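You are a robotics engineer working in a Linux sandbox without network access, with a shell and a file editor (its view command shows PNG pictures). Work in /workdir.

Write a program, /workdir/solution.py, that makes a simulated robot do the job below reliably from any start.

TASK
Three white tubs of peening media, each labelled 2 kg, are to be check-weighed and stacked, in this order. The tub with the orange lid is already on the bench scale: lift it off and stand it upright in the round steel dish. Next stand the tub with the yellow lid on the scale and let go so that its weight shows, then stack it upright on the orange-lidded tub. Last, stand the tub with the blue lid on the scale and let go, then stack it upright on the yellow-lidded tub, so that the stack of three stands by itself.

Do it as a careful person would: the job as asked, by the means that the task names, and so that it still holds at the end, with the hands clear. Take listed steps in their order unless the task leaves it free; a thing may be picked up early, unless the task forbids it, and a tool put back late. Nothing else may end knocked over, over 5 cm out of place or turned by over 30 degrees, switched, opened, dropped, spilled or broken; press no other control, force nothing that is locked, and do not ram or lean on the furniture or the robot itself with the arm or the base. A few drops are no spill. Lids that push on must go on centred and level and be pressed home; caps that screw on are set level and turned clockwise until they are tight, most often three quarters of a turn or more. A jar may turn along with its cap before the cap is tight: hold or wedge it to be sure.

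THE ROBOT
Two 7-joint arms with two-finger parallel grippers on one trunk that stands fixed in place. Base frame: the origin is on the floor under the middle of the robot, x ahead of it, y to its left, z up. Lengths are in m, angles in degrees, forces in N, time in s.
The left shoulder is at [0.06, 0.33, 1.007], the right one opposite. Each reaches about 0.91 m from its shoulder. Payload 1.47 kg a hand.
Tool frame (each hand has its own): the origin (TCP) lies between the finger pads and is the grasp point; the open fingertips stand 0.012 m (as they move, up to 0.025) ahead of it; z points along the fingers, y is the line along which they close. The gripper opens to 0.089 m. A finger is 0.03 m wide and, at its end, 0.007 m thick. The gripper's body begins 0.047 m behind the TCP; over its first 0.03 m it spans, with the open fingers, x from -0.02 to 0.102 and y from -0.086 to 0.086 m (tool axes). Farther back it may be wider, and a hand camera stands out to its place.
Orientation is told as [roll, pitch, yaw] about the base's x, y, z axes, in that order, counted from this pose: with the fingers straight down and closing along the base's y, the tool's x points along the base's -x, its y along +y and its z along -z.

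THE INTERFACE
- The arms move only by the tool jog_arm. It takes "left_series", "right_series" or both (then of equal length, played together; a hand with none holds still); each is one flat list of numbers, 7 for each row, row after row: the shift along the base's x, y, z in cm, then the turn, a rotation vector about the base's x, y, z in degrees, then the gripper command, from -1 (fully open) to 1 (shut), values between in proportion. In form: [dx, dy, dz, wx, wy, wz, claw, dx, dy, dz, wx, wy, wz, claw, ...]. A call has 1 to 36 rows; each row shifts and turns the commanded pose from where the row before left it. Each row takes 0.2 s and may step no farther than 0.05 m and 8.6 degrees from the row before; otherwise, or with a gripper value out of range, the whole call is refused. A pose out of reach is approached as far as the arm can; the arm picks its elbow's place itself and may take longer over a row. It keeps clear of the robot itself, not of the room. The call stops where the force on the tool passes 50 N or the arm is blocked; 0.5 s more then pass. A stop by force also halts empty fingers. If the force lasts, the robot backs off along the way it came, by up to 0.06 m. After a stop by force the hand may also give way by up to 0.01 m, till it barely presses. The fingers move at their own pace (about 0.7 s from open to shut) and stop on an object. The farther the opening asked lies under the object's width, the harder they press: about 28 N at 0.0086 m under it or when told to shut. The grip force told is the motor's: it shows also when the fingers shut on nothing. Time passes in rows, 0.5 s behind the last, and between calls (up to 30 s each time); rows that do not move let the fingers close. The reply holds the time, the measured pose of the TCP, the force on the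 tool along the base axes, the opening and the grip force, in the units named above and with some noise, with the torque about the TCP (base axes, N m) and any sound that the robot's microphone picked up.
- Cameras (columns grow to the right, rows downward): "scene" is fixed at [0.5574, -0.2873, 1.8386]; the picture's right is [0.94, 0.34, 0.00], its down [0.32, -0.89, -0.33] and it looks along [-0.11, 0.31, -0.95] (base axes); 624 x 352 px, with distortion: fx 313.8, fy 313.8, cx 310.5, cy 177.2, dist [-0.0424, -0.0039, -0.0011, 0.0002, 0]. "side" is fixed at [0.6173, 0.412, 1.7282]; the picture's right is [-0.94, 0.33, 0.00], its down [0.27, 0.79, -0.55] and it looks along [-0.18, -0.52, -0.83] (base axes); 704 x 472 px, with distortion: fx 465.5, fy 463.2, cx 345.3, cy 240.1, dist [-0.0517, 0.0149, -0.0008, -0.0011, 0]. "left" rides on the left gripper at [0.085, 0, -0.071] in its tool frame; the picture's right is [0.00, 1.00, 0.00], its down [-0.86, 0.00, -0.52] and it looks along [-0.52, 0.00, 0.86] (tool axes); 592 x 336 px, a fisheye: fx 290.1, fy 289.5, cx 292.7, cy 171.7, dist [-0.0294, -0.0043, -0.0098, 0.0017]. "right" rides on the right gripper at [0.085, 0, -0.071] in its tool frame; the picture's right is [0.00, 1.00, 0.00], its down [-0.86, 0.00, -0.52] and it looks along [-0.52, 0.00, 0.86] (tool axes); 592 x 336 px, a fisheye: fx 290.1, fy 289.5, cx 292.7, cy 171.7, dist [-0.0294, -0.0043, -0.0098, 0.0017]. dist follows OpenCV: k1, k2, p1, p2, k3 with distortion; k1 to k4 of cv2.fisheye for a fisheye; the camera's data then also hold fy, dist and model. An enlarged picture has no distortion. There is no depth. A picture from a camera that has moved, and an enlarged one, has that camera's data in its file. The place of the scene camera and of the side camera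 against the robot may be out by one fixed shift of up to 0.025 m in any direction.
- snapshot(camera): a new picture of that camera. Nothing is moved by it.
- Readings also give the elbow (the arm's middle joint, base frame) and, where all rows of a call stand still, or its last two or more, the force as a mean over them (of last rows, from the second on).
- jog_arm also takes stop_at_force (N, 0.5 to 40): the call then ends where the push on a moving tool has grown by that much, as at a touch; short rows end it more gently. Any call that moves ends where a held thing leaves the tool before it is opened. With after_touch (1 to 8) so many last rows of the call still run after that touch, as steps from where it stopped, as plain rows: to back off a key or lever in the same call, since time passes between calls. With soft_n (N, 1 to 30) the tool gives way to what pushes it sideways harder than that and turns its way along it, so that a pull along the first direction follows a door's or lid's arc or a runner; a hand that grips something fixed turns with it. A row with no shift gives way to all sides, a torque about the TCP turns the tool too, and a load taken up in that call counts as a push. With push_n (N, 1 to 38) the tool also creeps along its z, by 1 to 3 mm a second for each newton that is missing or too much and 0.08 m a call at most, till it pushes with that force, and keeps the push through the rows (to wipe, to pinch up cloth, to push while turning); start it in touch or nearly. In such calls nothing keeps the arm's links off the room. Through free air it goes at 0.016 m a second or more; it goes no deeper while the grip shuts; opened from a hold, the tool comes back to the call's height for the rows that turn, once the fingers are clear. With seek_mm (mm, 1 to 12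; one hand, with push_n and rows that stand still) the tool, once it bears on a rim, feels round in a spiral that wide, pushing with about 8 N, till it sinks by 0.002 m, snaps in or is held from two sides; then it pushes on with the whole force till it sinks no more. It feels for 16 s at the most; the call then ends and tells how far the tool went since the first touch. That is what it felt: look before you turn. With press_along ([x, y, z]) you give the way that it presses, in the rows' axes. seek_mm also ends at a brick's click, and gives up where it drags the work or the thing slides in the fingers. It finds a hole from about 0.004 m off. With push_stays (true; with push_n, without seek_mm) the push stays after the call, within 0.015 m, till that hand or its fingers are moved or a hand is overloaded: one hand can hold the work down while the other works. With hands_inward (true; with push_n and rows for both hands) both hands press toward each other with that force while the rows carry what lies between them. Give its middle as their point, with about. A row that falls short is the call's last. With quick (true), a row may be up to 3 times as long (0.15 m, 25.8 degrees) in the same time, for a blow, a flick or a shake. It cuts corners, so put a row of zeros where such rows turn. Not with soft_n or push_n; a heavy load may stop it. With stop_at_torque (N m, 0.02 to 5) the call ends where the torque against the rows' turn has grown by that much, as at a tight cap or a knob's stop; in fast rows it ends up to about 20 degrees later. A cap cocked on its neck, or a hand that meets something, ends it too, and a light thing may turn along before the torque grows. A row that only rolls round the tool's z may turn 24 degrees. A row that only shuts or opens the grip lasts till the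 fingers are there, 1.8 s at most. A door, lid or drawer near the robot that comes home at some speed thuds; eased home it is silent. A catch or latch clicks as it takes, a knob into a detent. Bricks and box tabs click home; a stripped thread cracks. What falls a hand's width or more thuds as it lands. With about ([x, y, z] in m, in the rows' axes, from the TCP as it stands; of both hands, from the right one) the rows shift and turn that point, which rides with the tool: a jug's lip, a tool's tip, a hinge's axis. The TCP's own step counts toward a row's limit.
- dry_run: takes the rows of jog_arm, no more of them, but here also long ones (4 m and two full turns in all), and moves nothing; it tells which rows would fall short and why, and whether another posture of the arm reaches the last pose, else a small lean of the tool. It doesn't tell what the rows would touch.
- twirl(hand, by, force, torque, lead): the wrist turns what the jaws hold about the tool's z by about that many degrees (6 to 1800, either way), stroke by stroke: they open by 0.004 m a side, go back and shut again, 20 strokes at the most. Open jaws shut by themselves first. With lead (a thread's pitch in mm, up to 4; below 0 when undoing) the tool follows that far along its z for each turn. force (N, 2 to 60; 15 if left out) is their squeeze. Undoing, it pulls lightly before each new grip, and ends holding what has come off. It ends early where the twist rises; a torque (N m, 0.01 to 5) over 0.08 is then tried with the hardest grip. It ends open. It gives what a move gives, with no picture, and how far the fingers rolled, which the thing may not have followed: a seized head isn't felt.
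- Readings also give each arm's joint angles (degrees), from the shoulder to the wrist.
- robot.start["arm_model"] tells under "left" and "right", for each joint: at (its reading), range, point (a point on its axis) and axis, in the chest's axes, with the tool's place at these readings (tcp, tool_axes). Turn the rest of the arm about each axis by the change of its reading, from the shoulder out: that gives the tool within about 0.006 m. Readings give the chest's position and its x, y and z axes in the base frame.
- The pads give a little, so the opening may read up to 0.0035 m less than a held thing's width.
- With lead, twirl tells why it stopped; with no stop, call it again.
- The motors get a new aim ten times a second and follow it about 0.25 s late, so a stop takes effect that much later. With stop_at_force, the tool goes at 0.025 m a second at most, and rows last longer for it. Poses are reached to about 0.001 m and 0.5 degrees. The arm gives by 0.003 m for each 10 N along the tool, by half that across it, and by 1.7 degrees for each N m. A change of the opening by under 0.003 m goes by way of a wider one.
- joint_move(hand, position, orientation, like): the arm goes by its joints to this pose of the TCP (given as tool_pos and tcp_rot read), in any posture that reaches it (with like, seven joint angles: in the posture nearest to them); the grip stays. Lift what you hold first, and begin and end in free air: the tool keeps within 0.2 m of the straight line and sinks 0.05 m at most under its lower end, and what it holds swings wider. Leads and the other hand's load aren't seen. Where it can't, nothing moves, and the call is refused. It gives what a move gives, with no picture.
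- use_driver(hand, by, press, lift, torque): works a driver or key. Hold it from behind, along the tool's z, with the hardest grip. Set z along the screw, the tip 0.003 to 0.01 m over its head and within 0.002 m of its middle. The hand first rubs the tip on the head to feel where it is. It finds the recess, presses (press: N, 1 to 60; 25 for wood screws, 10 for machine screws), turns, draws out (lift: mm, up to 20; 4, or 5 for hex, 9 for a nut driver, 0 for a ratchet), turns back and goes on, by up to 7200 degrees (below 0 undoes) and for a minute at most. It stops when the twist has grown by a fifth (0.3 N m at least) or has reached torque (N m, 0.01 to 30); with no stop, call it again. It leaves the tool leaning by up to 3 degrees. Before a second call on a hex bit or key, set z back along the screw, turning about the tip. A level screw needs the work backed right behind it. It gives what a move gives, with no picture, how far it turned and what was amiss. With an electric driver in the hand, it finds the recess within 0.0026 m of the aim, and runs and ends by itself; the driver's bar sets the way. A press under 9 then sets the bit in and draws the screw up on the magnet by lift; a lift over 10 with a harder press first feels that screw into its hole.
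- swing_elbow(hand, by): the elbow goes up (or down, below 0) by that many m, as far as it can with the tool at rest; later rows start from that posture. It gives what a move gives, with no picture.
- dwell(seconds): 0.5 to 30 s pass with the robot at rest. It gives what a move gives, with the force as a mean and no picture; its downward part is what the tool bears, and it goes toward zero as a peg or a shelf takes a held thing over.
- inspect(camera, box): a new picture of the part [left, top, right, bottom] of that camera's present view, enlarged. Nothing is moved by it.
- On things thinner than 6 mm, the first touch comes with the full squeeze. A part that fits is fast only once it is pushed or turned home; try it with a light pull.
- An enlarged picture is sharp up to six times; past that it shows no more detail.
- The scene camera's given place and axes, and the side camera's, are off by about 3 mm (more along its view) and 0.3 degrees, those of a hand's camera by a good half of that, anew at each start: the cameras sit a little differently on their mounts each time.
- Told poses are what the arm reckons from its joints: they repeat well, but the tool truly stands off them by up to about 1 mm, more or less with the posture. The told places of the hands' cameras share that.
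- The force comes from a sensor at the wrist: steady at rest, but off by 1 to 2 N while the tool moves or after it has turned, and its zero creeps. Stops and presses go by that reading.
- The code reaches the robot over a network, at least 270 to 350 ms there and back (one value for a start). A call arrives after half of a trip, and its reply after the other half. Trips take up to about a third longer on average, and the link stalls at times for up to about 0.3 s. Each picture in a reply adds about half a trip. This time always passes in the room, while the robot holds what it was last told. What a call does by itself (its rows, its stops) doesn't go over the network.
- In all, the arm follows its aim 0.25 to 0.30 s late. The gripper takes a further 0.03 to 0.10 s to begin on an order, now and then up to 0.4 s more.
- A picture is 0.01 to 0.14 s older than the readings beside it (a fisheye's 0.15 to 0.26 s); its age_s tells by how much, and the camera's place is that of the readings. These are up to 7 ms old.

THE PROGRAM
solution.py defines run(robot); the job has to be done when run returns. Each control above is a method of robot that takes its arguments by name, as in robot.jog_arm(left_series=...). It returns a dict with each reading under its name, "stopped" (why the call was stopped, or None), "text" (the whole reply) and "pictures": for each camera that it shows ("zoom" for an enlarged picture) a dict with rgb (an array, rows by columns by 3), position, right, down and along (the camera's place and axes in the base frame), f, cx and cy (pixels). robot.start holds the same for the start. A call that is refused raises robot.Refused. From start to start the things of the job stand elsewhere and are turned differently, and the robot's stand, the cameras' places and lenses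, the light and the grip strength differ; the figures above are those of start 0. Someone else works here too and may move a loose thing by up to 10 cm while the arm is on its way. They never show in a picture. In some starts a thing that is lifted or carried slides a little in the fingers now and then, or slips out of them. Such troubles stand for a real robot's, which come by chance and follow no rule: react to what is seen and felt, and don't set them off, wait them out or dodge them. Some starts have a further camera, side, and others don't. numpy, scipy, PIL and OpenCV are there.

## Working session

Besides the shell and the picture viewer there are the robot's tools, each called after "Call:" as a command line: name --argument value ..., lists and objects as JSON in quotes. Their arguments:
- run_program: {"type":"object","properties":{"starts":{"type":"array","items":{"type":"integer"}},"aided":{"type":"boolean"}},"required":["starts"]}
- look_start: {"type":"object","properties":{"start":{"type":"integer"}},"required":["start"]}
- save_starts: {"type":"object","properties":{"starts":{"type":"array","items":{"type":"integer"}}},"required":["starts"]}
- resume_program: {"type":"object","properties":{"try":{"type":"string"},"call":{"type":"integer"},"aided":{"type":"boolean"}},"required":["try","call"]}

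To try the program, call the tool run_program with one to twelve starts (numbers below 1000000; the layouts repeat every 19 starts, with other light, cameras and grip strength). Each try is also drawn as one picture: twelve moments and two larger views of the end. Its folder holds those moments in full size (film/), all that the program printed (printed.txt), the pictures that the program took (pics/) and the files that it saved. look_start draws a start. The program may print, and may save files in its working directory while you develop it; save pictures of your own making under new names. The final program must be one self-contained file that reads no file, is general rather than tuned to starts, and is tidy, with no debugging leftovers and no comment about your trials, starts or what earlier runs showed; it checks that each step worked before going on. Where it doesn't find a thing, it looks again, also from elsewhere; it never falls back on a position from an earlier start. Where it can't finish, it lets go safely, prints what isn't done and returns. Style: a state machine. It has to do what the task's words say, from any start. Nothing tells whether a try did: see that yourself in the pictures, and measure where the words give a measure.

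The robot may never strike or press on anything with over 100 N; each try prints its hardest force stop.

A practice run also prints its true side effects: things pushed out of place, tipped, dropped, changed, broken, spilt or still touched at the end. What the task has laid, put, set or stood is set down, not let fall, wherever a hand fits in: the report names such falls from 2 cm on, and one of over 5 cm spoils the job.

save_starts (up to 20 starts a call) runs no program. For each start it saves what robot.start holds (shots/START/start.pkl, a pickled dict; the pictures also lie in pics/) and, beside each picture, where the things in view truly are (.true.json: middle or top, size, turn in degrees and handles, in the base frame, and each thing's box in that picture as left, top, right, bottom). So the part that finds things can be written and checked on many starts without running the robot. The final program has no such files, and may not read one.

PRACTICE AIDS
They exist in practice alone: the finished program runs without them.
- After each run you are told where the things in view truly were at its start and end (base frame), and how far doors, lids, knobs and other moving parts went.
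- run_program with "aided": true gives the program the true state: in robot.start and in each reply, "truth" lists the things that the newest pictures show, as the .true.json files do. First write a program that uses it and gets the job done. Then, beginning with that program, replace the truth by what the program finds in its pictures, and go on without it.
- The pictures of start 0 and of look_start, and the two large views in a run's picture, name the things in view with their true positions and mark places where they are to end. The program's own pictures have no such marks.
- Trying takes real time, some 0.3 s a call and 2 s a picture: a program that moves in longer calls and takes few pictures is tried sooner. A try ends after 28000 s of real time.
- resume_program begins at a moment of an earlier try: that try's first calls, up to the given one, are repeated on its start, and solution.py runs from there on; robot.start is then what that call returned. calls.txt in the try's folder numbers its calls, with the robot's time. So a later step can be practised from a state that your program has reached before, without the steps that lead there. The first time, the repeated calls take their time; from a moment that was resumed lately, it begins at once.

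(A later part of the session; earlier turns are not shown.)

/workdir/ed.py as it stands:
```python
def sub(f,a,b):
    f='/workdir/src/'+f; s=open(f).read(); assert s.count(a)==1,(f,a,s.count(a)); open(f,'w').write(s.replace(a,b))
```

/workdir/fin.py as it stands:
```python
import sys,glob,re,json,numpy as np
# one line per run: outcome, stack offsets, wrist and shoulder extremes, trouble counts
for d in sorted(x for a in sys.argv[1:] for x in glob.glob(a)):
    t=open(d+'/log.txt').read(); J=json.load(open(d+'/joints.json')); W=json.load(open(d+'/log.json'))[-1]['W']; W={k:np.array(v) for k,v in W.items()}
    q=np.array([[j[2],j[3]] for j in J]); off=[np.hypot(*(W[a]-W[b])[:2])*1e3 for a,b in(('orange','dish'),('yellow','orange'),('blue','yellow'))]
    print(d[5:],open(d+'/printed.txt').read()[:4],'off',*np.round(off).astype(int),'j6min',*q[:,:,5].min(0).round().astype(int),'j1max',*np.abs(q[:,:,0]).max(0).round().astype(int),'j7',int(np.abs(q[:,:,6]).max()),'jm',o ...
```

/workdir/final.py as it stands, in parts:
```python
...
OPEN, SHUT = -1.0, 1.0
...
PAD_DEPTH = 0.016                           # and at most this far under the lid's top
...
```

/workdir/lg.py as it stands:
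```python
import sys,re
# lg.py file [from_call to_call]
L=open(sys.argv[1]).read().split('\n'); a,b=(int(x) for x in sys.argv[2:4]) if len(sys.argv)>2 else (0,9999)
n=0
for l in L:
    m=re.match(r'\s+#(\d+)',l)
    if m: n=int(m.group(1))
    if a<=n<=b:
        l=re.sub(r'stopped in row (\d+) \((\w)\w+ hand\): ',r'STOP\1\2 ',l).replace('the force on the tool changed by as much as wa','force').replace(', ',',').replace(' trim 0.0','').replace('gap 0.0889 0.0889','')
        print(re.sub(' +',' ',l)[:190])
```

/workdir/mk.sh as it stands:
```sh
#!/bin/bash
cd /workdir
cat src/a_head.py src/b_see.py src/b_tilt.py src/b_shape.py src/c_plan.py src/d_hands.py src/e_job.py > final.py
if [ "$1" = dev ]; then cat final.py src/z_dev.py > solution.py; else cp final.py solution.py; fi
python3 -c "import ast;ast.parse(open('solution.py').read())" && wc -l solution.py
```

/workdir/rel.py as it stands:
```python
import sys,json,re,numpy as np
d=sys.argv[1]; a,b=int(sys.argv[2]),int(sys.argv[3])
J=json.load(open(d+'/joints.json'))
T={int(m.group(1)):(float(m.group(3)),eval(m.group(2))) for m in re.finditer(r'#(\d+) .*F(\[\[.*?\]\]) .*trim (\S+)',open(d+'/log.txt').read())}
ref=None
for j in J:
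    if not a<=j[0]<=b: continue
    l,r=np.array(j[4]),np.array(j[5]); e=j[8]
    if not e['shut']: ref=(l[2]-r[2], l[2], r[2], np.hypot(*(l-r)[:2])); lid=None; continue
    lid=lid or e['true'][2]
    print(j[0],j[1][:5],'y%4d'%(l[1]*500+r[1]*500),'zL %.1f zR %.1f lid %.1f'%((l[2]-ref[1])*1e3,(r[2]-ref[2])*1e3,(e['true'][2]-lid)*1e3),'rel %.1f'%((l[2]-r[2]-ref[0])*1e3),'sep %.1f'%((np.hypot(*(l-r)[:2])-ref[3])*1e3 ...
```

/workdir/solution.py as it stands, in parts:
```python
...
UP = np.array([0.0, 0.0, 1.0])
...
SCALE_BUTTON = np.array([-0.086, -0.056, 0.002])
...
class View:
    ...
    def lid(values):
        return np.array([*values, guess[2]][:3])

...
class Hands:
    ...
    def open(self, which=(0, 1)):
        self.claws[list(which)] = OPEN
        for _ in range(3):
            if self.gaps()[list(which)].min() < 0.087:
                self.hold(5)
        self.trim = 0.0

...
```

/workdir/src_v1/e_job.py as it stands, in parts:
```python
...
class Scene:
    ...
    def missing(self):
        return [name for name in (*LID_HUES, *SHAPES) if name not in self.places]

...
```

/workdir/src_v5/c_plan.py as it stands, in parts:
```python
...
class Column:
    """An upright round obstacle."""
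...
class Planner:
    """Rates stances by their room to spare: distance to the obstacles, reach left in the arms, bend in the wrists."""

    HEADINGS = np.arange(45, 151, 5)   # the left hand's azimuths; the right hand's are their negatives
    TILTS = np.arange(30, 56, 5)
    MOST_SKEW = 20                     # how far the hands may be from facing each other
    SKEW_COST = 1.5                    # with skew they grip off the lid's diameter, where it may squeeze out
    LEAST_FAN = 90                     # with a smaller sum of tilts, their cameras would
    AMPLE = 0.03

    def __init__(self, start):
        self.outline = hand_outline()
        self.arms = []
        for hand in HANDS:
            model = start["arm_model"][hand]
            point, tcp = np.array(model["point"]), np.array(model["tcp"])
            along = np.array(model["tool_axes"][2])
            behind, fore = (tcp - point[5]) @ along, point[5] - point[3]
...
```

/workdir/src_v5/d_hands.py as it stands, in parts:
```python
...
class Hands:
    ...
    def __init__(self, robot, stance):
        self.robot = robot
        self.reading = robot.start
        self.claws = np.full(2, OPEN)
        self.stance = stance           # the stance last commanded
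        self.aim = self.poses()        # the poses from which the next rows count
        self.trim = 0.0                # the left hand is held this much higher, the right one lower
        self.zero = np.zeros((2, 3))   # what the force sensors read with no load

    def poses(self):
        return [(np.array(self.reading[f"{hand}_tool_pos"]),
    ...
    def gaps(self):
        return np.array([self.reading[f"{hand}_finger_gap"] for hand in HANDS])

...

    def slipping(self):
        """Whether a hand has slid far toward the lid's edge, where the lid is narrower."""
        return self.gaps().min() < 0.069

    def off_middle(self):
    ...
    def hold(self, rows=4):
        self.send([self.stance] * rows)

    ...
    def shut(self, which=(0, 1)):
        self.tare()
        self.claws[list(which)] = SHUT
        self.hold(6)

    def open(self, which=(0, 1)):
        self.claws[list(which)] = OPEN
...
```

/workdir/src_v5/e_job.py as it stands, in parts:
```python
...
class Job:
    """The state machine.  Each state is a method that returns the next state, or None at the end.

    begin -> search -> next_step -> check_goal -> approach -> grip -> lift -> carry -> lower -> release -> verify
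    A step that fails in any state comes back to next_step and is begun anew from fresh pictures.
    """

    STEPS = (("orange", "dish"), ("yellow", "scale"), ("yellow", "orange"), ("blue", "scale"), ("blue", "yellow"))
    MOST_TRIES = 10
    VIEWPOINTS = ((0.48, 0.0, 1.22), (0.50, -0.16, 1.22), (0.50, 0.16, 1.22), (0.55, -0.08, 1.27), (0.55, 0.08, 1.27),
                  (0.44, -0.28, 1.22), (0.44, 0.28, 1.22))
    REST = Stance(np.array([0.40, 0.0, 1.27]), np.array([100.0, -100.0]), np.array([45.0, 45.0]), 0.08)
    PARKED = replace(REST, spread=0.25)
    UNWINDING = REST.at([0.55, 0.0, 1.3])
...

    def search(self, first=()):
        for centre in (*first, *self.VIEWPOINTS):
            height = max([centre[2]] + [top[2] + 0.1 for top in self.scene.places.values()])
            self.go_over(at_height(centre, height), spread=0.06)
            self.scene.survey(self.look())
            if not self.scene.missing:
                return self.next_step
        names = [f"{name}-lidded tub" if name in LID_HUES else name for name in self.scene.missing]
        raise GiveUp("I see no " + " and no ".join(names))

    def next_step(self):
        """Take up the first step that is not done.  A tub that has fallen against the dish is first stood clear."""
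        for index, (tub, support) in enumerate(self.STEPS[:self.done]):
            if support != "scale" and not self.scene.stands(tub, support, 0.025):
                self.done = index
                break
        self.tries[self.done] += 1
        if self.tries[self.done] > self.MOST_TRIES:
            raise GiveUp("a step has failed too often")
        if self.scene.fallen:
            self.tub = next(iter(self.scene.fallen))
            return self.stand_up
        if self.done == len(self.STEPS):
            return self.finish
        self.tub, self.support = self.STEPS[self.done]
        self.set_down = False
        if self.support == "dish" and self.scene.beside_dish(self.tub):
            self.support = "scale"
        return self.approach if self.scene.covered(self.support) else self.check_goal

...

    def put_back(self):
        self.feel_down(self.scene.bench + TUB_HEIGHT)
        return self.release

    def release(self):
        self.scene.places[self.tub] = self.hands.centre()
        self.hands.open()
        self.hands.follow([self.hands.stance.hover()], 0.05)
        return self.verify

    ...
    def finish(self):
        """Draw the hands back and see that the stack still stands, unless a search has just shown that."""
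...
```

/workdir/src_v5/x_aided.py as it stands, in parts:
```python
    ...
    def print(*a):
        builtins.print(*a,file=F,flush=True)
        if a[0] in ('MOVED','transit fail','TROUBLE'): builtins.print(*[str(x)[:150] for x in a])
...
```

```bash
cd /workdir && python3 - <<'E'
from ed import sub
sub('d_hands.py','''        self.zero = np.zeros((2, 3))   # what the force sensors read with no load
''','''        self.zero = np.zeros((2, 3))   # what the force sensors read with no load
        self.first_step = 0.0          # the step between the hands when they shut
''')
sub('d_hands.py','''    def slipping(self):
        """Whether a hand has slid far toward the lid's edge, where the lid is narrower."""
        return self.gaps().min() < 0.069
''','''    def step(self):
        """How much higher the left hand is than the right one."""
        return self.reading["left_tool_pos"][2] - self.reading["right_tool_pos"][2]

    def slipping(self):
        """Whether a hand has slid far: out to where the lid is narrower, or up to its top."""
        return self.gaps().min() < 0.069 or abs(self.step() - self.first_step) > PAD_DEPTH
''')
sub('d_hands.py','''        self.claws[list(which)] = SHUT
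        self.hold(6)
''','''        self.claws[list(which)] = SHUT
        self.hold(6)
        self.first_step = self.step()
''')
E
./mk.sh dev
```

```text
1332 solution.py
```

Call:
run_program --starts '[44,47,64,69,70,71,72,73,74,75,76,77]' --aided true

```text
start 44: the program ran to its end; ended at 352 s after 164 calls; force stops 0; side effects: none; picture: runs/053_start44/film.png
truly, at the start (base frame, m): coarse steel shot tub middle [0.58, -0.12, 0.928], turned -90.0 degrees; steel parts dish middle [0.6, 0.06, 0.871], turned -90.0 degrees; fine steel shot tub middle [0.6, 0.2, 0.91], turned -90.0 degrees; bench scale middle [0.58, -0.12, 0.859], turned -90.0 degrees; ceramic bead tub middle [0.59, -0.28, 0.91], turned -90.0 degrees; bench scale tare button middle [0.494, -0.175, 0.869], slid to -0.0 (shut 0.0, open 0.002)
truly, at the end (base frame, m): coarse steel shot tub middle [0.598, 0.059, 0.924], turned -90.0 degrees; steel parts dish middle [0.6, 0.06, 0.871], turned -90.0 degrees; fine steel shot tub middle [0.596, 0.058, 1.044], turned -40.0 degrees; bench scale middle [0.58, -0.12, 0.859], turned -90.0 degrees; ceramic bead tub middle [0.595, 0.056, 1.164], turned -118.0 degrees; bench scale tare button middle [0.494, -0.175, 0.869], slid to -0.0 (shut 0.0, open 0.002)
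truly, parts that move: bench scale tare button slides from 0 (shut) to 2 (open) mm: -0 at the start, -0 to -0 on the way, -0 at the end; start button slides from 0 (shut) to 4 (open) mm: -0 at the start, -0 to -0 on the way, -0 at the end; stop button slides from 0 (shut) to 4 (open) mm: -0 at the start, -0 to -0 on the way, -0 at the end
Done: the tubs are weighed and stand stacked in the dish.
tries [1, 1, 1, 1, 1, 1] {} {'search': 1} t 350.7

start 47: the program ran to its end; ended at 346 s after 169 calls; force stops 0; side effects: none; picture: runs/053_start47/film.png
truly, at the start (base frame, m): coarse steel shot tub middle [0.63, -0.07, 0.928], turned -90.0 degrees; steel parts dish middle [0.65, 0.11, 0.871], turned -90.0 degrees; fine steel shot tub middle [0.65, 0.25, 0.91], turned -90.0 degrees; bench scale middle [0.63, -0.07, 0.859], turned -90.0 degrees; ceramic bead tub middle [0.64, -0.23, 0.91], turned -90.0 degrees; bench scale tare button middle [0.544, -0.125, 0.869], slid to -0.0 (shut 0.0, open 0.002)
truly, at the end (base frame, m): coarse steel shot tub middle [0.648, 0.11, 0.924], turned -90.0 degrees; steel parts dish middle [0.65, 0.11, 0.871], turned -90.0 degrees; fine steel shot tub middle [0.648, 0.11, 1.044], turned -79.0 degrees; bench scale middle [0.63, -0.07, 0.859], turned -90.0 degrees; ceramic bead tub middle [0.648, 0.11, 1.164], turned -110.0 degrees; bench scale tare button middle [0.544, -0.125, 0.869], slid to -0.0 (shut 0.0, open 0.002)
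truly, parts that move: bench scale tare button slides from 0 (shut) to 2 (open) mm: -0 at the start, -0 to -0 on the way, -0 at the end; start button slides from 0 (shut) to 4 (open) mm: -0 at the start, -0 to -0 on the way, -0 at the end; stop button slides from 0 (shut) to 4 (open) mm: -0 at the start, -0 to -0 on the way, -0 at the end
Done: the tubs are weighed and stand stacked in the dish.
tries [1, 1, 1, 1, 1, 1] {} {'search': 1} t 344.9

start 64: the program ran to its end; ended at 350 s after 167 calls; force stops 0; side effects: none; picture: runs/053_start64/film.png
truly, at the start (base frame, m): coarse steel shot tub middle [0.53, -0.12, 0.928], turned -90.0 degrees; steel parts dish middle [0.55, 0.06, 0.871], turned -90.0 degrees; fine steel shot tub middle [0.55, 0.2, 0.91], turned -90.0 degrees; bench scale middle [0.53, -0.12, 0.859], turned -90.0 degrees; ceramic bead tub middle [0.54, -0.28, 0.91], turned -90.0 degrees; bench scale tare button middle [0.444, -0.175, 0.869], slid to -0.0 (shut 0.0, open 0.002)
truly, at the end (base frame, m): coarse steel shot tub middle [0.549, 0.062, 0.924], turned -85.0 degrees; steel parts dish middle [0.55, 0.06, 0.871], turned -90.0 degrees; fine steel shot tub middle [0.548, 0.063, 1.044], turned -45.0 degrees; bench scale middle [0.53, -0.12, 0.859], turned -90.0 degrees; ceramic bead tub middle [0.549, 0.063, 1.164], turned -110.0 degrees; bench scale tare button middle [0.444, -0.175, 0.869], slid to -0.0 (shut 0.0, open 0.002)
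truly, parts that move: bench scale tare button slides from 0 (shut) to 2 (open) mm: -0 at the start, -0 to -0 on the way, -0 at the end; start button slides from 0 (shut) to 4 (open) mm: -0 at the start, -0 to -0 on the way, -0 at the end; stop button slides from 0 (shut) to 4 (open) mm: -0 at the start, -0 to -0 on the way, -0 at the end
Done: the tubs are weighed and stand stacked in the dish.
tries [1, 1, 1, 1, 1, 1] {} {'search': 1} t 349.1

start 69: the program ran to its end; ended at 358 s after 174 calls; force stops 0; side effects: none; picture: runs/053_start69/film.png
truly, at the start (base frame, m): coarse steel shot tub middle [0.53, -0.12, 0.928], turned -90.0 degrees; steel parts dish middle [0.55, 0.06, 0.871], turned -90.0 degrees; fine steel shot tub middle [0.55, 0.2, 0.91], turned -90.0 degrees; bench scale middle [0.53, -0.12, 0.859], turned -90.0 degrees; ceramic bead tub middle [0.54, -0.28, 0.91], turned -90.0 degrees
truly, at the end (base frame, m): coarse steel shot tub middle [0.549, 0.06, 0.924], turned -84.0 degrees; steel parts dish middle [0.55, 0.06, 0.871], turned -90.0 degrees; fine steel shot tub middle [0.547, 0.059, 1.044], turned -44.0 degrees; bench scale middle [0.53, -0.12, 0.859], turned -90.0 degrees; ceramic bead tub middle [0.549, 0.055, 1.164], turned -112.0 degrees; bench scale tare button middle [0.444, -0.175, 0.869], slid to -0.0 (shut 0.0, open 0.002)
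truly, parts that move: bench scale tare button slides from 0 (shut) to 2 (open) mm: -0 at the start, -0 to -0 on the way, -0 at the end; start button slides from 0 (shut) to 4 (open) mm: -0 at the start, -0 to -0 on the way, -0 at the end; stop button slides from 0 (shut) to 4 (open) mm: -0 at the start, -0 to -0 on the way, -0 at the end; main switch turns from 0 (shut) to 90 (open) degrees: 90 at the start, 90 to 90 on the way, 90 at the end
Done: the tubs are weighed and stand stacked in the dish.
tries [1, 1, 1, 1, 1, 1] {} {'search': 1} t 357.0

start 70: the program ran to its end; ended at 336 s after 153 calls; force stops 0; side effects: none; picture: runs/053_start70/film.png
truly, at the start (base frame, m): coarse steel shot tub middle [0.53, -0.07, 0.928], turned -90.0 degrees; steel parts dish middle [0.55, 0.11, 0.871], turned -90.0 degrees; fine steel shot tub middle [0.55, 0.25, 0.91], turned -90.0 degrees; bench scale middle [0.53, -0.07, 0.859], turned -90.0 degrees; ceramic bead tub middle [0.54, -0.23, 0.91], turned -90.0 degrees
truly, at the end (base frame, m): coarse steel shot tub middle [0.55, 0.109, 0.924], turned -30.0 degrees; steel parts dish middle [0.55, 0.11, 0.871], turned -90.0 degrees; fine steel shot tub middle [0.551, 0.109, 1.044], turned -40.0 degrees; bench scale middle [0.53, -0.07, 0.859], turned -90.0 degrees; ceramic bead tub middle [0.551, 0.109, 1.164], turned -110.0 degrees; bench scale tare button middle [0.444, -0.125, 0.869], slid to -0.0 (shut 0.0, open 0.002)
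truly, parts that move: bench scale tare button slides from 0 (shut) to 2 (open) mm: -0 at the start, -0 to -0 on the way, -0 at the end; main switch turns from 0 (shut) to 90 (open) degrees: 90 at the start, 90 to 90 on the way, 90 at the end; start button slides from 0 (shut) to 4 (open) mm: -0 at the start, -0 to -0 on the way, -0 at the end; stop button slides from 0 (shut) to 4 (open) mm: -0 at the start, -0 to -0 on the way, -0 at the end
Done: the tubs are weighed and stand stacked in the dish.
tries [1, 1, 1, 1, 1, 1] {} {'search': 1} t 334.2

start 71: the program ran to its end; ended at 395 s after 188 calls; force stops 0; side effects: none; picture: runs/053_start71/film.png
truly, at the start (base frame, m): coarse steel shot tub middle [0.63, -0.07, 0.928], turned -90.0 degrees; steel parts dish middle [0.65, 0.11, 0.871], turned -90.0 degrees; fine steel shot tub middle [0.65, 0.25, 0.91], turned -90.0 degrees; bench scale middle [0.63, -0.07, 0.859], turned -90.0 degrees; ceramic bead tub middle [0.64, -0.23, 0.91], turned -90.0 degrees
truly, at the end (base frame, m): coarse steel shot tub middle [0.648, 0.109, 0.924], turned -90.0 degrees; steel parts dish middle [0.65, 0.11, 0.871], turned -90.0 degrees; fine steel shot tub middle [0.647, 0.11, 1.044], turned -67.0 degrees; bench scale middle [0.63, -0.07, 0.859], turned -90.0 degrees; ceramic bead tub middle [0.647, 0.105, 1.164], turned -110.0 degrees; bench scale tare button middle [0.544, -0.125, 0.869], slid to -0.0 (shut 0.0, open 0.002)
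truly, parts that move: bench scale tare button slides from 0 (shut) to 2 (open) mm: -0 at the start, -0 to -0 on the way, -0 at the end; start button slides from 0 (shut) to 4 (open) mm: -0 at the start, -0 to -0 on the way, -0 at the end; stop button slides from 0 (shut) to 4 (open) mm: -0 at the start, -0 to -0 on the way, -0 at the end
Done: the tubs are weighed and stand stacked in the dish.
tries [1, 2, 1, 1, 1, 1] {} {'search': 1} t 394.1

start 72: the program ran to its end; ended at 398 s after 186 calls; force stops 0; side effects: none; picture: runs/053_start72/film.png
truly, at the start (base frame, m): coarse steel shot tub middle [0.58, -0.07, 0.928], turned -90.0 degrees; steel parts dish middle [0.6, 0.11, 0.871], turned -90.0 degrees; fine steel shot tub middle [0.6, 0.25, 0.91], turned -90.0 degrees; bench scale middle [0.58, -0.07, 0.859], turned -90.0 degrees; ceramic bead tub middle [0.59, -0.23, 0.91], turned -90.0 degrees; bench scale tare button middle [0.494, -0.125, 0.869], slid to -0.0 (shut 0.0, open 0.002)
truly, at the end (base frame, m): coarse steel shot tub middle [0.6, 0.11, 0.924], turned -84.0 degrees; steel parts dish middle [0.6, 0.11, 0.871], turned -90.0 degrees; fine steel shot tub middle [0.598, 0.111, 1.044], turned -35.0 degrees; bench scale middle [0.58, -0.07, 0.859], turned -90.0 degrees; ceramic bead tub middle [0.598, 0.113, 1.164], turned -105.0 degrees; bench scale tare button middle [0.494, -0.125, 0.869], slid to -0.0 (shut 0.0, open 0.002)
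truly, parts that move: bench scale tare button slides from 0 (shut) to 2 (open) mm: -0 at the start, -0 to -0 on the way, -0 at the end; start button slides from 0 (shut) to 4 (open) mm: -0 at the start, -0 to -0 on the way, -0 at the end; stop button slides from 0 (shut) to 4 (open) mm: -0 at the start, -0 to -0 on the way, -0 at the end
Done: the tubs are weighed and stand stacked in the dish.
tries [2, 1, 1, 1, 1, 1] {} {'search': 1} t 396.5

start 73: the program ran to its end; ended at 323 s after 153 calls; force stops 0; side effects: none; picture: runs/053_start73/film.png
truly, at the start (base frame, m): coarse steel shot tub middle [0.63, -0.07, 0.928], turned -90.0 degrees; steel parts dish middle [0.65, 0.11, 0.871], turned -90.0 degrees; fine steel shot tub middle [0.65, 0.25, 0.91], turned -90.0 degrees; bench scale middle [0.63, -0.07, 0.859], turned -90.0 degrees; ceramic bead tub middle [0.64, -0.23, 0.91], turned -90.0 degrees; bench scale tare button middle [0.544, -0.125, 0.869], slid to -0.0 (shut 0.0, open 0.002)
truly, at the end (base frame, m): coarse steel shot tub middle [0.649, 0.11, 0.924], turned -90.0 degrees; steel parts dish middle [0.65, 0.11, 0.871], turned -90.0 degrees; fine steel shot tub middle [0.649, 0.11, 1.044], turned -55.0 degrees; bench scale middle [0.63, -0.07, 0.859], turned -90.0 degrees; ceramic bead tub middle [0.649, 0.111, 1.164], turned -106.0 degrees; bench scale tare button middle [0.544, -0.125, 0.869], slid to -0.0 (shut 0.0, open 0.002)
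truly, parts that move: bench scale tare button slides from 0 (shut) to 2 (open) mm: -0 at the start, -0 to -0 on the way, -0 at the end; start button slides from 0 (shut) to 4 (open) mm: -0 at the start, -0 to -0 on the way, -0 at the end; stop button slides from 0 (shut) to 4 (open) mm: -0 at the start, -0 to -0 on the way, -0 at the end
Done: the tubs are weighed and stand stacked in the dish.
tries [1, 1, 1, 1, 1, 1] {} {'search': 1} t 322.2

start 74: the program ran to its end; ended at 339 s after 163 calls; force stops 0; side effects: none; picture: runs/053_start74/film.png
truly, at the start (base frame, m): coarse steel shot tub middle [0.58, -0.07, 0.928], turned -90.0 degrees; steel parts dish middle [0.6, 0.11, 0.871], turned -90.0 degrees; fine steel shot tub middle [0.6, 0.25, 0.91], turned -90.0 degrees; bench scale middle [0.58, -0.07, 0.859], turned -90.0 degrees; ceramic bead tub middle [0.59, -0.23, 0.91], turned -90.0 degrees
truly, at the end (base frame, m): coarse steel shot tub middle [0.599, 0.11, 0.924], turned -80.0 degrees; steel parts dish middle [0.6, 0.11, 0.871], turned -90.0 degrees; fine steel shot tub middle [0.597, 0.11, 1.044], turned -35.0 degrees; bench scale middle [0.58, -0.07, 0.859], turned -90.0 degrees; ceramic bead tub middle [0.597, 0.112, 1.164], turned -110.0 degrees; bench scale tare button middle [0.494, -0.125, 0.869], slid to -0.0 (shut 0.0, open 0.002)
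truly, parts that move: bench scale tare button slides from 0 (shut) to 2 (open) mm: -0 at the start, -0 to -0 on the way, -0 at the end; start button slides from 0 (shut) to 4 (open) mm: -0 at the start, -0 to -0 on the way, -0 at the end; stop button slides from 0 (shut) to 4 (open) mm: -0 at the start, -0 to -0 on the way, -0 at the end
Done: the tubs are weighed and stand stacked in the dish.
tries [1, 1, 1, 1, 1, 1] {} {'search': 1} t 337.8

start 75: the program ran to its end; ended at 361 s after 171 calls; force stops 0; side effects: none; picture: runs/053_start75/film.png
truly, at the start (base frame, m): coarse steel shot tub middle [0.58, -0.07, 0.928], turned -90.0 degrees; steel parts dish middle [0.6, 0.11, 0.871], turned -90.0 degrees; fine steel shot tub middle [0.6, 0.25, 0.91], turned -90.0 degrees; bench scale middle [0.58, -0.07, 0.859], turned -90.0 degrees; ceramic bead tub middle [0.59, -0.23, 0.91], turned -90.0 degrees; bench scale tare button middle [0.494, -0.125, 0.869], slid to -0.0 (shut 0.0, open 0.002)
truly, at the end (base frame, m): coarse steel shot tub middle [0.599, 0.111, 0.924], turned -80.0 degrees; steel parts dish middle [0.6, 0.11, 0.871], turned -90.0 degrees; fine steel shot tub middle [0.597, 0.107, 1.044], turned -36.0 degrees; bench scale middle [0.58, -0.07, 0.859], turned -90.0 degrees; ceramic bead tub middle [0.594, 0.107, 1.164], turned -115.0 degrees; bench scale tare button middle [0.494, -0.125, 0.869], slid to -0.0 (shut 0.0, open 0.002)
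truly, parts that move: bench scale tare button slides from 0 (shut) to 2 (open) mm: -0 at the start, -0 to -0 on the way, -0 at the end; start button slides from 0 (shut) to 4 (open) mm: -0 at the start, -0 to -0 on the way, -0 at the end; stop button slides from 0 (shut) to 4 (open) mm: -0 at the start, -0 to -0 on the way, -0 at the end
Done: the tubs are weighed and stand stacked in the dish.
tries [1, 1, 1, 1, 1, 1] {} {'search': 1} t 359.5

start 76: the program ran to its end; ended at 359 s after 166 calls; force stops 0; side effects: none; picture: runs/053_start76/film.png
truly, at the start (base frame, m): coarse steel shot tub middle [0.63, -0.12, 0.928], turned -90.0 degrees; steel parts dish middle [0.65, 0.06, 0.871], turned -90.0 degrees; fine steel shot tub middle [0.65, 0.2, 0.91], turned -90.0 degrees; bench scale middle [0.63, -0.12, 0.859], turned -90.0 degrees; ceramic bead tub middle [0.64, -0.28, 0.91], turned -90.0 degrees; bench scale tare button middle [0.544, -0.175, 0.869], slid to -0.0 (shut 0.0, open 0.002)
truly, at the end (base frame, m): coarse steel shot tub middle [0.649, 0.059, 0.924], turned -50.0 degrees; steel parts dish middle [0.65, 0.06, 0.871], turned -90.0 degrees; fine steel shot tub middle [0.649, 0.058, 1.044], turned -55.0 degrees; bench scale middle [0.63, -0.12, 0.859], turned -90.0 degrees; ceramic bead tub middle [0.649, 0.057, 1.164], turned -100.0 degrees; bench scale tare button middle [0.544, -0.175, 0.869], slid to -0.0 (shut 0.0, open 0.002)
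truly, parts that move: bench scale tare button slides from 0 (shut) to 2 (open) mm: -0 at the start, -0 to -0 on the way, -0 at the end; stop button slides from 0 (shut) to 4 (open) mm: -0 at the start, -0 to -0 on the way, -0 at the end; start button slides from 0 (shut) to 4 (open) mm: -0 at the start, -0 to -0 on the way, -0 at the end
Done: the tubs are weighed and stand stacked in the dish.
tries [1, 1, 1, 1, 1, 1] {} {'search': 1} t 357.5

start 77: the program ran to its end; ended at 369 s after 173 calls; force stops 0; side effects: none; picture: runs/053_start77/film.png
truly, at the start (base frame, m): coarse steel shot tub middle [0.58, -0.12, 0.928], turned -90.0 degrees; steel parts dish middle [0.6, 0.06, 0.871], turned -90.0 degrees; fine steel shot tub middle [0.6, 0.2, 0.91], turned -90.0 degrees; bench scale middle [0.58, -0.12, 0.859], turned -90.0 degrees; ceramic bead tub middle [0.59, -0.28, 0.91], turned -90.0 degrees
truly, at the end (base frame, m): coarse steel shot tub middle [0.598, 0.058, 0.924], turned -41.0 degrees; steel parts dish middle [0.6, 0.06, 0.871], turned -90.0 degrees; fine steel shot tub middle [0.597, 0.059, 1.044], turned -35.0 degrees; bench scale middle [0.58, -0.12, 0.859], turned -90.0 degrees; ceramic bead tub middle [0.596, 0.059, 1.164], turned -106.0 degrees; bench scale tare button middle [0.494, -0.175, 0.869], slid to -0.0 (shut 0.0, open 0.002)
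truly, parts that move: bench scale tare button slides from 0 (shut) to 2 (open) mm: -0 at the start, -0 to -0 on the way, -0 at the end; start button slides from 0 (shut) to 4 (open) mm: -0 at the start, -0 to -0 on the way, -0 at the end; stop button slides from 0 (shut) to 4 (open) mm: -0 at the start, -0 to -0 on the way, -0 at the end
Done: the tubs are weighed and stand stacked in the dish.
tries [1, 1, 1, 1, 1, 1] {} {'search': 1} t 367.5
```

```bash
cd /workdir; python3 fin.py 'runs/053*'; python3 sm.py 'runs/053*' | grep -v "load 1[0-4]\.[0-9] lat . tilt [012]$"; python3 q11.py 53
```

```text
053_start44 Done off 2 2 2 j6min 20 29 j1max 35 60 j7 151 jm 0 lost 0 short 0 F 0 room 0 back 0 moved 1
053_start47 Done off 2 0 0 j6min 23 35 j1max 76 66 j7 129 jm 0 lost 0 short 0 F 1 room 0 back 0 moved 0
053_start64 Done off 2 1 1 j6min 21 23 j1max 48 113 j7 143 jm 1 lost 0 short 0 F 3 room 0 back 0 moved 0
053_start69 Done off 1 2 4 j6min 14 23 j1max 52 82 j7 145 jm 0 lost 0 short 0 F 2 room 0 back 0 moved 1
053_start70 Done off 1 1 0 j6min 21 21 j1max 36 69 j7 146 jm 0 lost 0 short 0 F 0 room 0 back 0 moved 0
053_start71 Done off 2 1 5 j6min 23 29 j1max 146 47 j7 129 jm 0 lost 1 short 0 F 0 room 0 back 0 moved 0
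053_start72 Done off 0 2 2 j6min 20 24 j1max 30 54 j7 135 jm 0 lost 1 short 0 F 0 room 0 back 0 moved 0
053_start73 Done off 1 0 1 j6min 13 34 j1max 42 68 j7 130 jm 0 lost 0 short 0 F 0 room 0 back 0 moved 0
053_start74 Done off 1 2 2 j6min 26 23 j1max 45 73 j7 139 jm 0 lost 0 short 0 F 2 room 0 back 0 moved 0
053_start75 Done off 1 4 3 j6min 19 6 j1max 57 160 j7 138 jm 1 lost 0 short 0 F 0 room 0 back 0 moved 0
053_start76 Done off 1 1 1 j6min 19 48 j1max 39 150 j7 133 jm 0 lost 0 short 0 F 0 room 0 back 0 moved 0
053_start77 Done off 3 1 1 j6min 14 27 j1max 30 48 j7 140 jm 0 lost 0 short 0 F 1 room 0 back 0 moved 0
runs/053_start44/log.txt
  y>o gap 80/80>80/80 load 14.8 lat 3 tilt 1 !! MOVED blue [590, -280, 970] [534, -280, 970] tilt 0
runs/053_start47/log.txt
  b>s gap 80/80>80/78 load 13.6 lat 6 tilt 1 #128F
runs/053_start64/log.txt
  y>s gap 79/80>76/80 load 17.3 lat 7 tilt 1
  y>o gap 80/80>78/80 load 24.0 lat 3 tilt 2
  b>y gap 80/80>79/80 load 13.2 lat 5 tilt 1 #156F #157F #158F
runs/053_start69/log.txt
  o>d gap 79/81>79/78 load 16.5 lat 7 tilt 1
  y>o gap 79/80>78/80 load 13.2 lat 6 tilt 1 !! MOVED blue [540, -280, 970] [589, -334, 970] tilt 0
  b>s gap 79/81>79/78 load 15.0 lat 7 tilt 1
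  b>y gap 80/85>78/79 load 24.4 lat 5 tilt 5 #163F #164F
runs/053_start70/log.txt
runs/053_start71/log.txt
  y>s gap 79/79>76/0 load 15.0 lat 3 tilt 8 #58LOST
  y>s gap 80/80>79/80 load 18.6 lat 5 tilt 1
  b>y gap 78/76>76/76 load 15.1 lat 6 tilt 3
runs/053_start72/log.txt
  o>d gap 80/79>0/0 load 16.8 lat 4 tilt 0 #24LOST
  o>d gap 80/79>80/80 load 23.1 lat 5 tilt 2
  y>o gap 80/79>75/79 load 15.3 lat 7 tilt 1
  b>s gap 80/80>79/80 load 24.0 lat 4 tilt 1
runs/053_start73/log.txt
runs/053_start74/log.txt
  o>d gap 80/79>80/79 load 12.9 lat 4 tilt 0 #27F #28F
  b>y gap 79/81>78/78 load 24.0 lat 5 tilt 2
runs/053_start75/log.txt
  o>d gap 80/79>80/79 load 22.5 lat 6 tilt 2
  y>s gap 80/80>80/80 load 16.1 lat 5 tilt 1
  y>o gap 79/80>78/80 load 23.1 lat 4 tilt 5
  b>y gap 79/79>80/76 load 22.8 lat 4 tilt 2
runs/053_start76/log.txt
runs/053_start77/log.txt
  y>o gap 80/80>79/78 load 21.8 lat 8 tilt 2
  b>y gap 79/83>77/80 load 13.8 lat 7 tilt 1 #164F
62 carries 2 lost
rel 0 5 38 lost 1
rel 5 10 15 lost 0
rel 10 13 2 lost 1
rel 13 16 3 lost 0
rel 16 19 3 lost 0
rel 19 50 1 lost 0
053_start64 85 ok    0/79/0 -14/79/1 -11/78/2
053_start69 147 ok    0/79/1 12/79/5
053_start71 56 LOST (58, 'carry', [76, 0]) 0/79/1
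053_start72 19 LOST (24, 'carry', [0, 0]) -12/80/0
053_start72 106 ok    0/79/0 11/78/1 18/75/1
053_start72 137 ok    0/80/0 11/80/1 18/79/1
053_start74 140 ok    -2/78/0 13/78/2 20/78/1
053_start75 84 ok    0/79/1 15/78/5
053_start75 146 ok    0/79/0 12/79/2 9/76/2
```

```bash
cd /workdir && python3 rel.py runs/053_start72 101 116; python3 rel.py runs/053_start74 135 152;  python3 lg.py runs/053_start71/log.txt 55 66 | cut -c1-180;  python3 lg.py runs/053_start72/log.txt 18 30 | cut -c1-180
```

```text
105 grip y -83 zL 0.6 zR 1.0 lid 0.0 rel -0.4 sep 2.2 trim 0.0 load -0.1 -2.9 tilt 0
106 lift y -83 zL 2.6 zR 2.9 lid 2.0 rel -0.3 sep 2.2 trim 0.0 load 11.8 8.5 tilt 0
107 carry y -20 zL 149.6 zR 138.6 lid 137.0 rel 11.0 sep 4.8 trim 0.0 load 7.4 12.7 tilt 1
110 carry y 110 zL 152.0 zR 134.7 lid 134.0 rel 17.3 sep 6.9 trim 0.0 load 5.2 14.8 tilt 1
113 lower y 112 zL 152.0 zR 134.5 lid 134.0 rel 17.5 sep 6.7 trim 0.0 load 5.3 14.5 tilt 1
114 lower y 112 zL 135.6 zR 118.1 lid 117.0 rel 17.5 sep 6.8 trim 0.0 load 4.6 15.3 tilt 1
115 lower y 112 zL 135.5 zR 117.9 lid 117.0 rel 17.6 sep 6.7 trim 0.0 load 2.2 13.3 tilt 1
116 lower y 112 zL 135.3 zR 117.7 lid 117.0 rel 17.6 sep 6.8 trim 0.0 load -1.7 11.7 tilt 1
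139 grip y -85 zL 0.2 zR 0.8 lid 0.0 rel -0.6 sep 0.6 trim 0.0 load 0.1 -1.9 tilt 0
140 lift y -85 zL 2.9 zR 5.6 lid 3.0 rel -2.7 sep 2.2 trim 0.0 load 10.6 10.1 tilt 0
141 carry y -83 zL 206.8 zR 194.3 lid 192.0 rel 12.5 sep -4.1 trim 0.0 load -3.5 24.0 tilt 2
142 carry y -84 zL 206.0 zR 193.2 lid 191.0 rel 12.8 sep -4.2 trim 4.0 load 1.5 19.1 tilt 1
143 carry y -84 zL 205.9 zR 192.9 lid 191.0 rel 13.0 sep -4.2 trim 8.0 load 6.0 14.6 tilt 1
144 carry y -84 zL 205.0 zR 192.1 lid 190.0 rel 12.9 sep -4.3 trim 9.0 load 7.4 13.1 tilt 1
145 carry y -19 zL 271.7 zR 258.7 lid 256.0 rel 13.0 sep -4.2 trim 9.0 load 7.7 12.8 tilt 1
148 carry y 108 zL 276.0 zR 256.8 lid 255.0 rel 19.2 sep -2.1 trim 9.0 load 7.6 12.8 tilt 1
151 lower y 109 zL 276.3 zR 257.0 lid 255.0 rel 19.3 sep -1.9 trim 9.0 load 7.4 13.3 tilt 1
152 lower y 109 zL 259.1 zR 239.9 lid 238.0 rel 19.2 sep -1.9 trim 9.0 load 6.6 12.4 tilt 1
 #55 t=111.8 tcp[647,251,962] F[[-1.9,0.9,0.3],[-1.0,2.1,1.1]] gap 0.0788 0.0792 true [650,250,970] tilt 0 
lift yellow scale done 1
 #56 t=114.5 tcp[648,250,970] F[[0.6,-1.5,-15.0],[-0.6,1.4,-5.3]] gap 0.0788 0.0792 true [652,250,979] tilt 1 
 #57 t=116.2 tcp[648,250,970] F[[0.1,-1.8,-11.9],[-0.0,1.7,-8.3]] gap 0.0788 0.0792 trim -2.4 true [652,250,978] tilt 1 
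carry yellow scale done 1
 #58 t=120.0 tcp[548,209,1010] F[[-1.4,2.5,-7.0],[-0.7,-0.2,0.4]] gap 0.0757 0.0 trim -2.4 true [553,216,1001] tilt 8 STOP15r the held thing left the tool; the commanded 
 #59 t=121.8 tcp[548,209,1011] F[[0.2,-0.2,0.0],[-0.0,-0.1,0.1]] gap 0.0 0.0888 true [555,240,970] tilt 0 
 #60 t=124.5 tcp[545,199,1039] F[[0.2,-0.2,0.1],[0.0,-0.0,0.3]] gap 0.0 0.0888 true [555,240,970] tilt 0 
release yellow scale done 1
 #61 t=127.0 tcp[545,199,1039] F[[0.2,-0.2,0.0],[-0.0,0.0,0.2]] gap 0.0888 0.0888 
 #62 t=130.4 tcp[541,200,1092] F[[0.2,-0.2,0.1],[0.0,0.0,0.0]] gap 0.0888 0.0888 
 sees yellow [553,210,1013] err [-2,-30,43]
verify yellow scale done 1
 sees yellow [555,241,974] err [0,1,4]
next_step yellow scale done 1
check_goal yellow scale done 1
 #65 t=138.0 tcp[626,-85,1034] F[[-0.0,-0.2,-0.1],[0.2,0.1,0.6]] gap 0.0888 0.0888 
 sees scale [629,-70,872] err [-1,0,4]
approach yellow scale done 1
 #18 t=38.7 tcp[577,-71,977] F[[0.4,0.2,1.5],[0.3,-1.4,1.4]] gap 0.08 0.0792 true [579,-69,988] tilt 0 
lift orange dish done 0
 #19 t=41.4 tcp[576,-70,983] F[[-0.6,0.2,-16.8],[0.2,0.2,-0.5]] gap 0.08 0.0796 true [577,-70,988] tilt 0 
 #20 t=43.2 tcp[576,-71,983] F[[-2.9,-1.3,-13.5],[2.6,2.5,-2.1]] gap 0.08 0.0796 trim -4.0 true [577,-71,988] tilt 0 
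 #21 t=44.9 tcp[576,-71,983] F[[-3.4,-0.9,-10.5],[3.1,1.7,-5.7]] gap 0.08 0.0796 trim -6.8 true [577,-71,988] tilt 0 
 #22 t=47.6 tcp[576,-70,992] F[[-3.1,-2.3,-14.6],[2.6,2.5,-6.0]] gap 0.08 0.0796 trim -6.8 true [576,-71,998] tilt 0 
 #23 t=49.3 tcp[576,-70,992] F[[-3.8,-2.2,-12.6],[3.4,2.6,-8.0]] gap 0.08 0.0796 trim -9.0 true [576,-71,998] tilt 0 
carry orange dish done 0
 #24 t=52.3 tcp[582,-19,1032] F[[-0.4,-0.6,0.0],[-0.6,0.9,0.0]] gap 0.0 0.0 trim -9.0 true [547,-60,988] tilt 0 STOP11r the held thing left the tool; the commanded 
release orange dish done 0
 #25 t=54.3 tcp[582,-19,1031] F[[-0.1,-0.1,0.1],[-0.1,0.2,0.3]] gap 0.0888 0.0888 
 #26 t=58.0 tcp[581,-19,1086] F[[-0.2,-0.2,-0.1],[-0.0,0.5,0.4]] gap 0.0888 0.0888 
 sees orange [583,-19,1045] err [36,41,57]
verify orange dish done 0
 sees orange [545,-61,989] err [-2,-1,1]
next_step orange dish done 0
check_goal orange dish done 0
 #29 t=63.1 tcp[598,108,1026] F[[-0.0,-0.1,0.0],[-0.0,0.5,-0.2]] gap 0.0888 0.0888 
 sees dish [598,110,893] err [-2,0,1]
approach orange dish done 0
```

```bash
cd /workdir && ./mk.sh && awk 'length>120{print FILENAME": "FNR": "length}' src/[a-e]_*.py; python3 -m pyflakes solution.py 2>&1 | head; python3 - <<'E'
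import ast,re
s=open('solution.py').read(); t=ast.parse(s)
names=[n.name for n in ast.walk(t) if isinstance(n,(ast.FunctionDef,ast.ClassDef))]+re.findall(r'^\s*([A-Z_]{3,})\b',s,re.M)+re.findall(r'self\.(\w+) *=',s)
print('used once:',[n for n in set(names) if len(re.findall(r'\b'+n+r'\b',s))<2])
print([l for l in s.split('\n') if 'print(' in l or 'open(' in l and 'hands' not in l or 'truth' in l])
E
sed -n '/^class Scene/,/def spot/p' solution.py
```

```text
1277 solution.py
python3.13: No module named pyflakes
used once: []
['    def open(self, which=(0, 1)):', '        self.open([i])', '            print("Done: the tubs are weighed and stand stacked in the dish.")', '            print(f"Stopped: {reason}. Not done: {\'; \'.join(left)}.")']
class Scene:
    """What is known of the bench: its height and the middle of each thing's top."""

    HEIGHTS = {"dish": DISH_HEIGHT, "scale": SCALE_HEIGHT}
    MACHINE_BEHIND_SCALE = 0.26

    def __init__(self):
        self.bench = None
        self.places = {}
        self.missing = [*LID_HUES, *SHAPES]    # the last place of a missing thing is only kept clear of
        self.fallen = {}                       # the axis of each tub that has fallen over

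    def obstacles(self, but=None):
        columns = [column for colour in LID_HUES if colour in self.places and colour != but
                   for column in tub_columns(self.places[colour], self.fallen.get(colour))]
        if "dish" in self.places:
            columns.append(Column(self.places["dish"], DISH_RADIUS))
        if "scale" in self.places:
            columns.append(Column(self.places["scale"] + [self.MACHINE_BEHIND_SCALE + 50, 0, 2], 50))
        return columns

    def seat(self, support):
        """Where a tub's lid is to be when the tub stands on this support."""
        place = self.places[support]
        if support == "dish":
            return at_height(place, self.bench + DISH_FLOOR + TUB_HEIGHT)
        if support == "scale":
            from_dish = (place - self.places["dish"]) / apart(place, self.places["dish"])
            return at_height(place + 0.015 * from_dish, self.bench + SCALE_HEIGHT + TUB_HEIGHT)
        return place + TUB_HEIGHT * UP

    def stands(self, tub, support, within):
        """Whether a tub is centred on a support, and upright: a lean would raise its lid."""
        lid, seat = self.places[tub], self.seat(support)
        return apart(lid, seat) < within and -0.012 < lid[2] - seat[2] < within / 2

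    def covers(self, tub, support):
        lid, reach = self.places[tub], 0.12 if support == "scale" else 0.07
        return apart(lid, self.places[support]) < reach and lid[2] > self.seat(support)[2] - 0.009

    def covered(self, support):
        return any(self.covers(tub, support) for tub in LID_HUES)

    def beside_dish(self, tub):
        near = apart(self.places[tub], self.places["dish"]) < DISH_RADIUS + TUB_RADIUS + 0.02
        return near and not self.covers(tub, "dish")

    def grounds(self, place, within, but):
        """The heights of what lies under a round patch."""
        scale, dish = self.places["scale"], self.places["dish"]
        things = self.obstacles(but) + [Column(scale + SCALE_BUTTON, 0.018)]
        heights = set()
        for point in (place + out * unit(a) for out in np.linspace(0, within, 5) for a in range(0, 360, 15)):
            tops = [thing.top[2] for thing in things if apart(point, thing.top) < thing.radius]
            if apart(point, dish) < DISH_RADIUS - 0.012 and len(tops) == 1:
                tops = [self.bench + DISH_FLOOR]
            heights.add(max([self.bench + SCALE_HEIGHT * np.all(np.abs(point - scale)[:2] < SCALE_SIZE / 2), *tops]))
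        return heights

    def slides(self, tub):
        """The places to which a tub could slide on level ground, the nearest first.  None is nearer the machine."""
        lid = self.places[tub]
        level, front = min(self.grounds(lid, 0.02, tub)), min(self.places["scale"][0] - 0.05, lid[0] - 0.001)
        for length, azimuth in product((0.025, 0.05, 0.075, 0.1), (180, 150, 210, 120, 240, 90, 270)):
            middle, end = (lid + share * length * unit(azimuth) for share in (0.5, 1.0))
            passed = self.grounds(middle, TUB_RADIUS - 0.002, tub) | self.grounds(end, TUB_RADIUS + 0.003, tub)
            if end[0] > front and max(passed) <= level and self.grounds(end, 0.035, tub) == {level}:
                yield end

    def way_up(self, tub):
        """The path for a pinch on a fallen tub's lid that tips it upright over the edge of its foot.

        On the way the foot is dragged along, if need be, to where the tub has level ground to stand on.
        The fingers keep a little to the side of the lid's top, clear of the tub's shoulder.
        """
        lid, axis = self.places[tub], self.fallen[tub]
        ahead, pinch = at_height(axis, 0.0) / np.hypot(*axis[:2]), lid - PINCH_DEPTH * axis
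        edge = lid - TUB_HEIGHT * axis + TUB_RADIUS * np.cross(np.cross(UP, ahead), axis)
        ground = min(self.grounds(edge, 0.015, tub), key=lambda height: abs(height - edge[2]))
        arm = complex(-TUB_RADIUS, TUB_HEIGHT - PINCH_DEPTH)
        first = np.arcsin(np.clip((pinch[2] - ground) / abs(arm), -1, 1))
        edge = goal = at_height(pinch - abs(arm) * np.cos(first) * ahead, ground)
        for drag in np.arange(0.0, 0.14, 0.01):
            middle = edge + (drag - TUB_RADIUS) * ahead
            level = max(self.grounds(middle, TUB_RADIUS + 0.005, tub))
            if level <= ground and self.grounds(middle, 0.025, tub) == {level}:
                goal = at_height(edge + drag * ahead, level)
                break
        arc = abs(arm) * np.exp(1j * np.linspace(first, np.angle(arm), 11)) + 0.005
        return [edge + min(k / 5, 1) * (goal - edge) + point.real * ahead + point.imag * UP
                for k, point in enumerate(arc)]

    def spot(self, views, name):
```

```bash
cd /workdir && python3 - <<'E'
from ed import sub
sub('c_plan.py','''    LEAST_FAN = 90                     # with a smaller sum of tilts, their cameras would
    AMPLE = 0.03
''','''    LEAST_FAN = 90                     # with a smaller sum of tilts, their cameras would meet
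    AMPLE = 0.03                       # more room than this counts for nothing
''')
sub('e_job.py','''Column(scale + SCALE_BUTTON, 0.018)]''','''Column(scale + SCALE_BUTTON + 0.01 * UP, 0.018)]''')
sub('e_job.py','''    A step that fails in any state comes back to next_step and is begun anew from fresh pictures.
''','''
    A carry that goes wrong is ended by way of turn_back, go_on and put_back.  stand_up rights a fallen tub,
    and make_room slides one that is hemmed in.  A step that fails in any state comes back to next_step and
    is begun anew from fresh pictures.  After the last step comes finish.
''')
sub('e_job.py','''        if "scale" in self.places:
            columns.append(Column(self.places["scale"] + [self.MACHINE_BEHIND_SCALE + 50, 0, 2], 50))
''','''        if "scale" in self.places:  # a column this wide stands for the machine's flat front
            columns.append(Column(self.places["scale"] + [self.MACHINE_BEHIND_SCALE + 50, 0, 2], 50))
''')
sub('e_job.py','''        """Take up the first step that is not done.  A tub that has fallen against the dish is first stood clear."""''',
'''        """Take up the first step that is not done.  A tub that has dropped against the dish is first stood clear."""''')
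sub('e_job.py','''    def search(self, first=()):
''','''    def search(self, first=()):
        """Look from one place after another until nothing is missing."""
''')
sub('e_job.py','''    def put_back(self):
''','''    def put_back(self):
        """Stand the tub on whatever is under it."""
''')
sub('e_job.py','''    def release(self):
''','''    def release(self):
        """Let go, and rise clear of the lid."""
''')
E
./mk.sh && awk 'length>120{print FILENAME": "FNR": "length}' solution.py; grep -n -i "start \?[0-9]\|trial\|earlier run\|debug\|TODO" solution.py; cp solution.py fallback_v4.py; md5sum solution.py
```

```text
1283 solution.py
a6c912c921094c64fd75e614fba74c0d  solution.py
```

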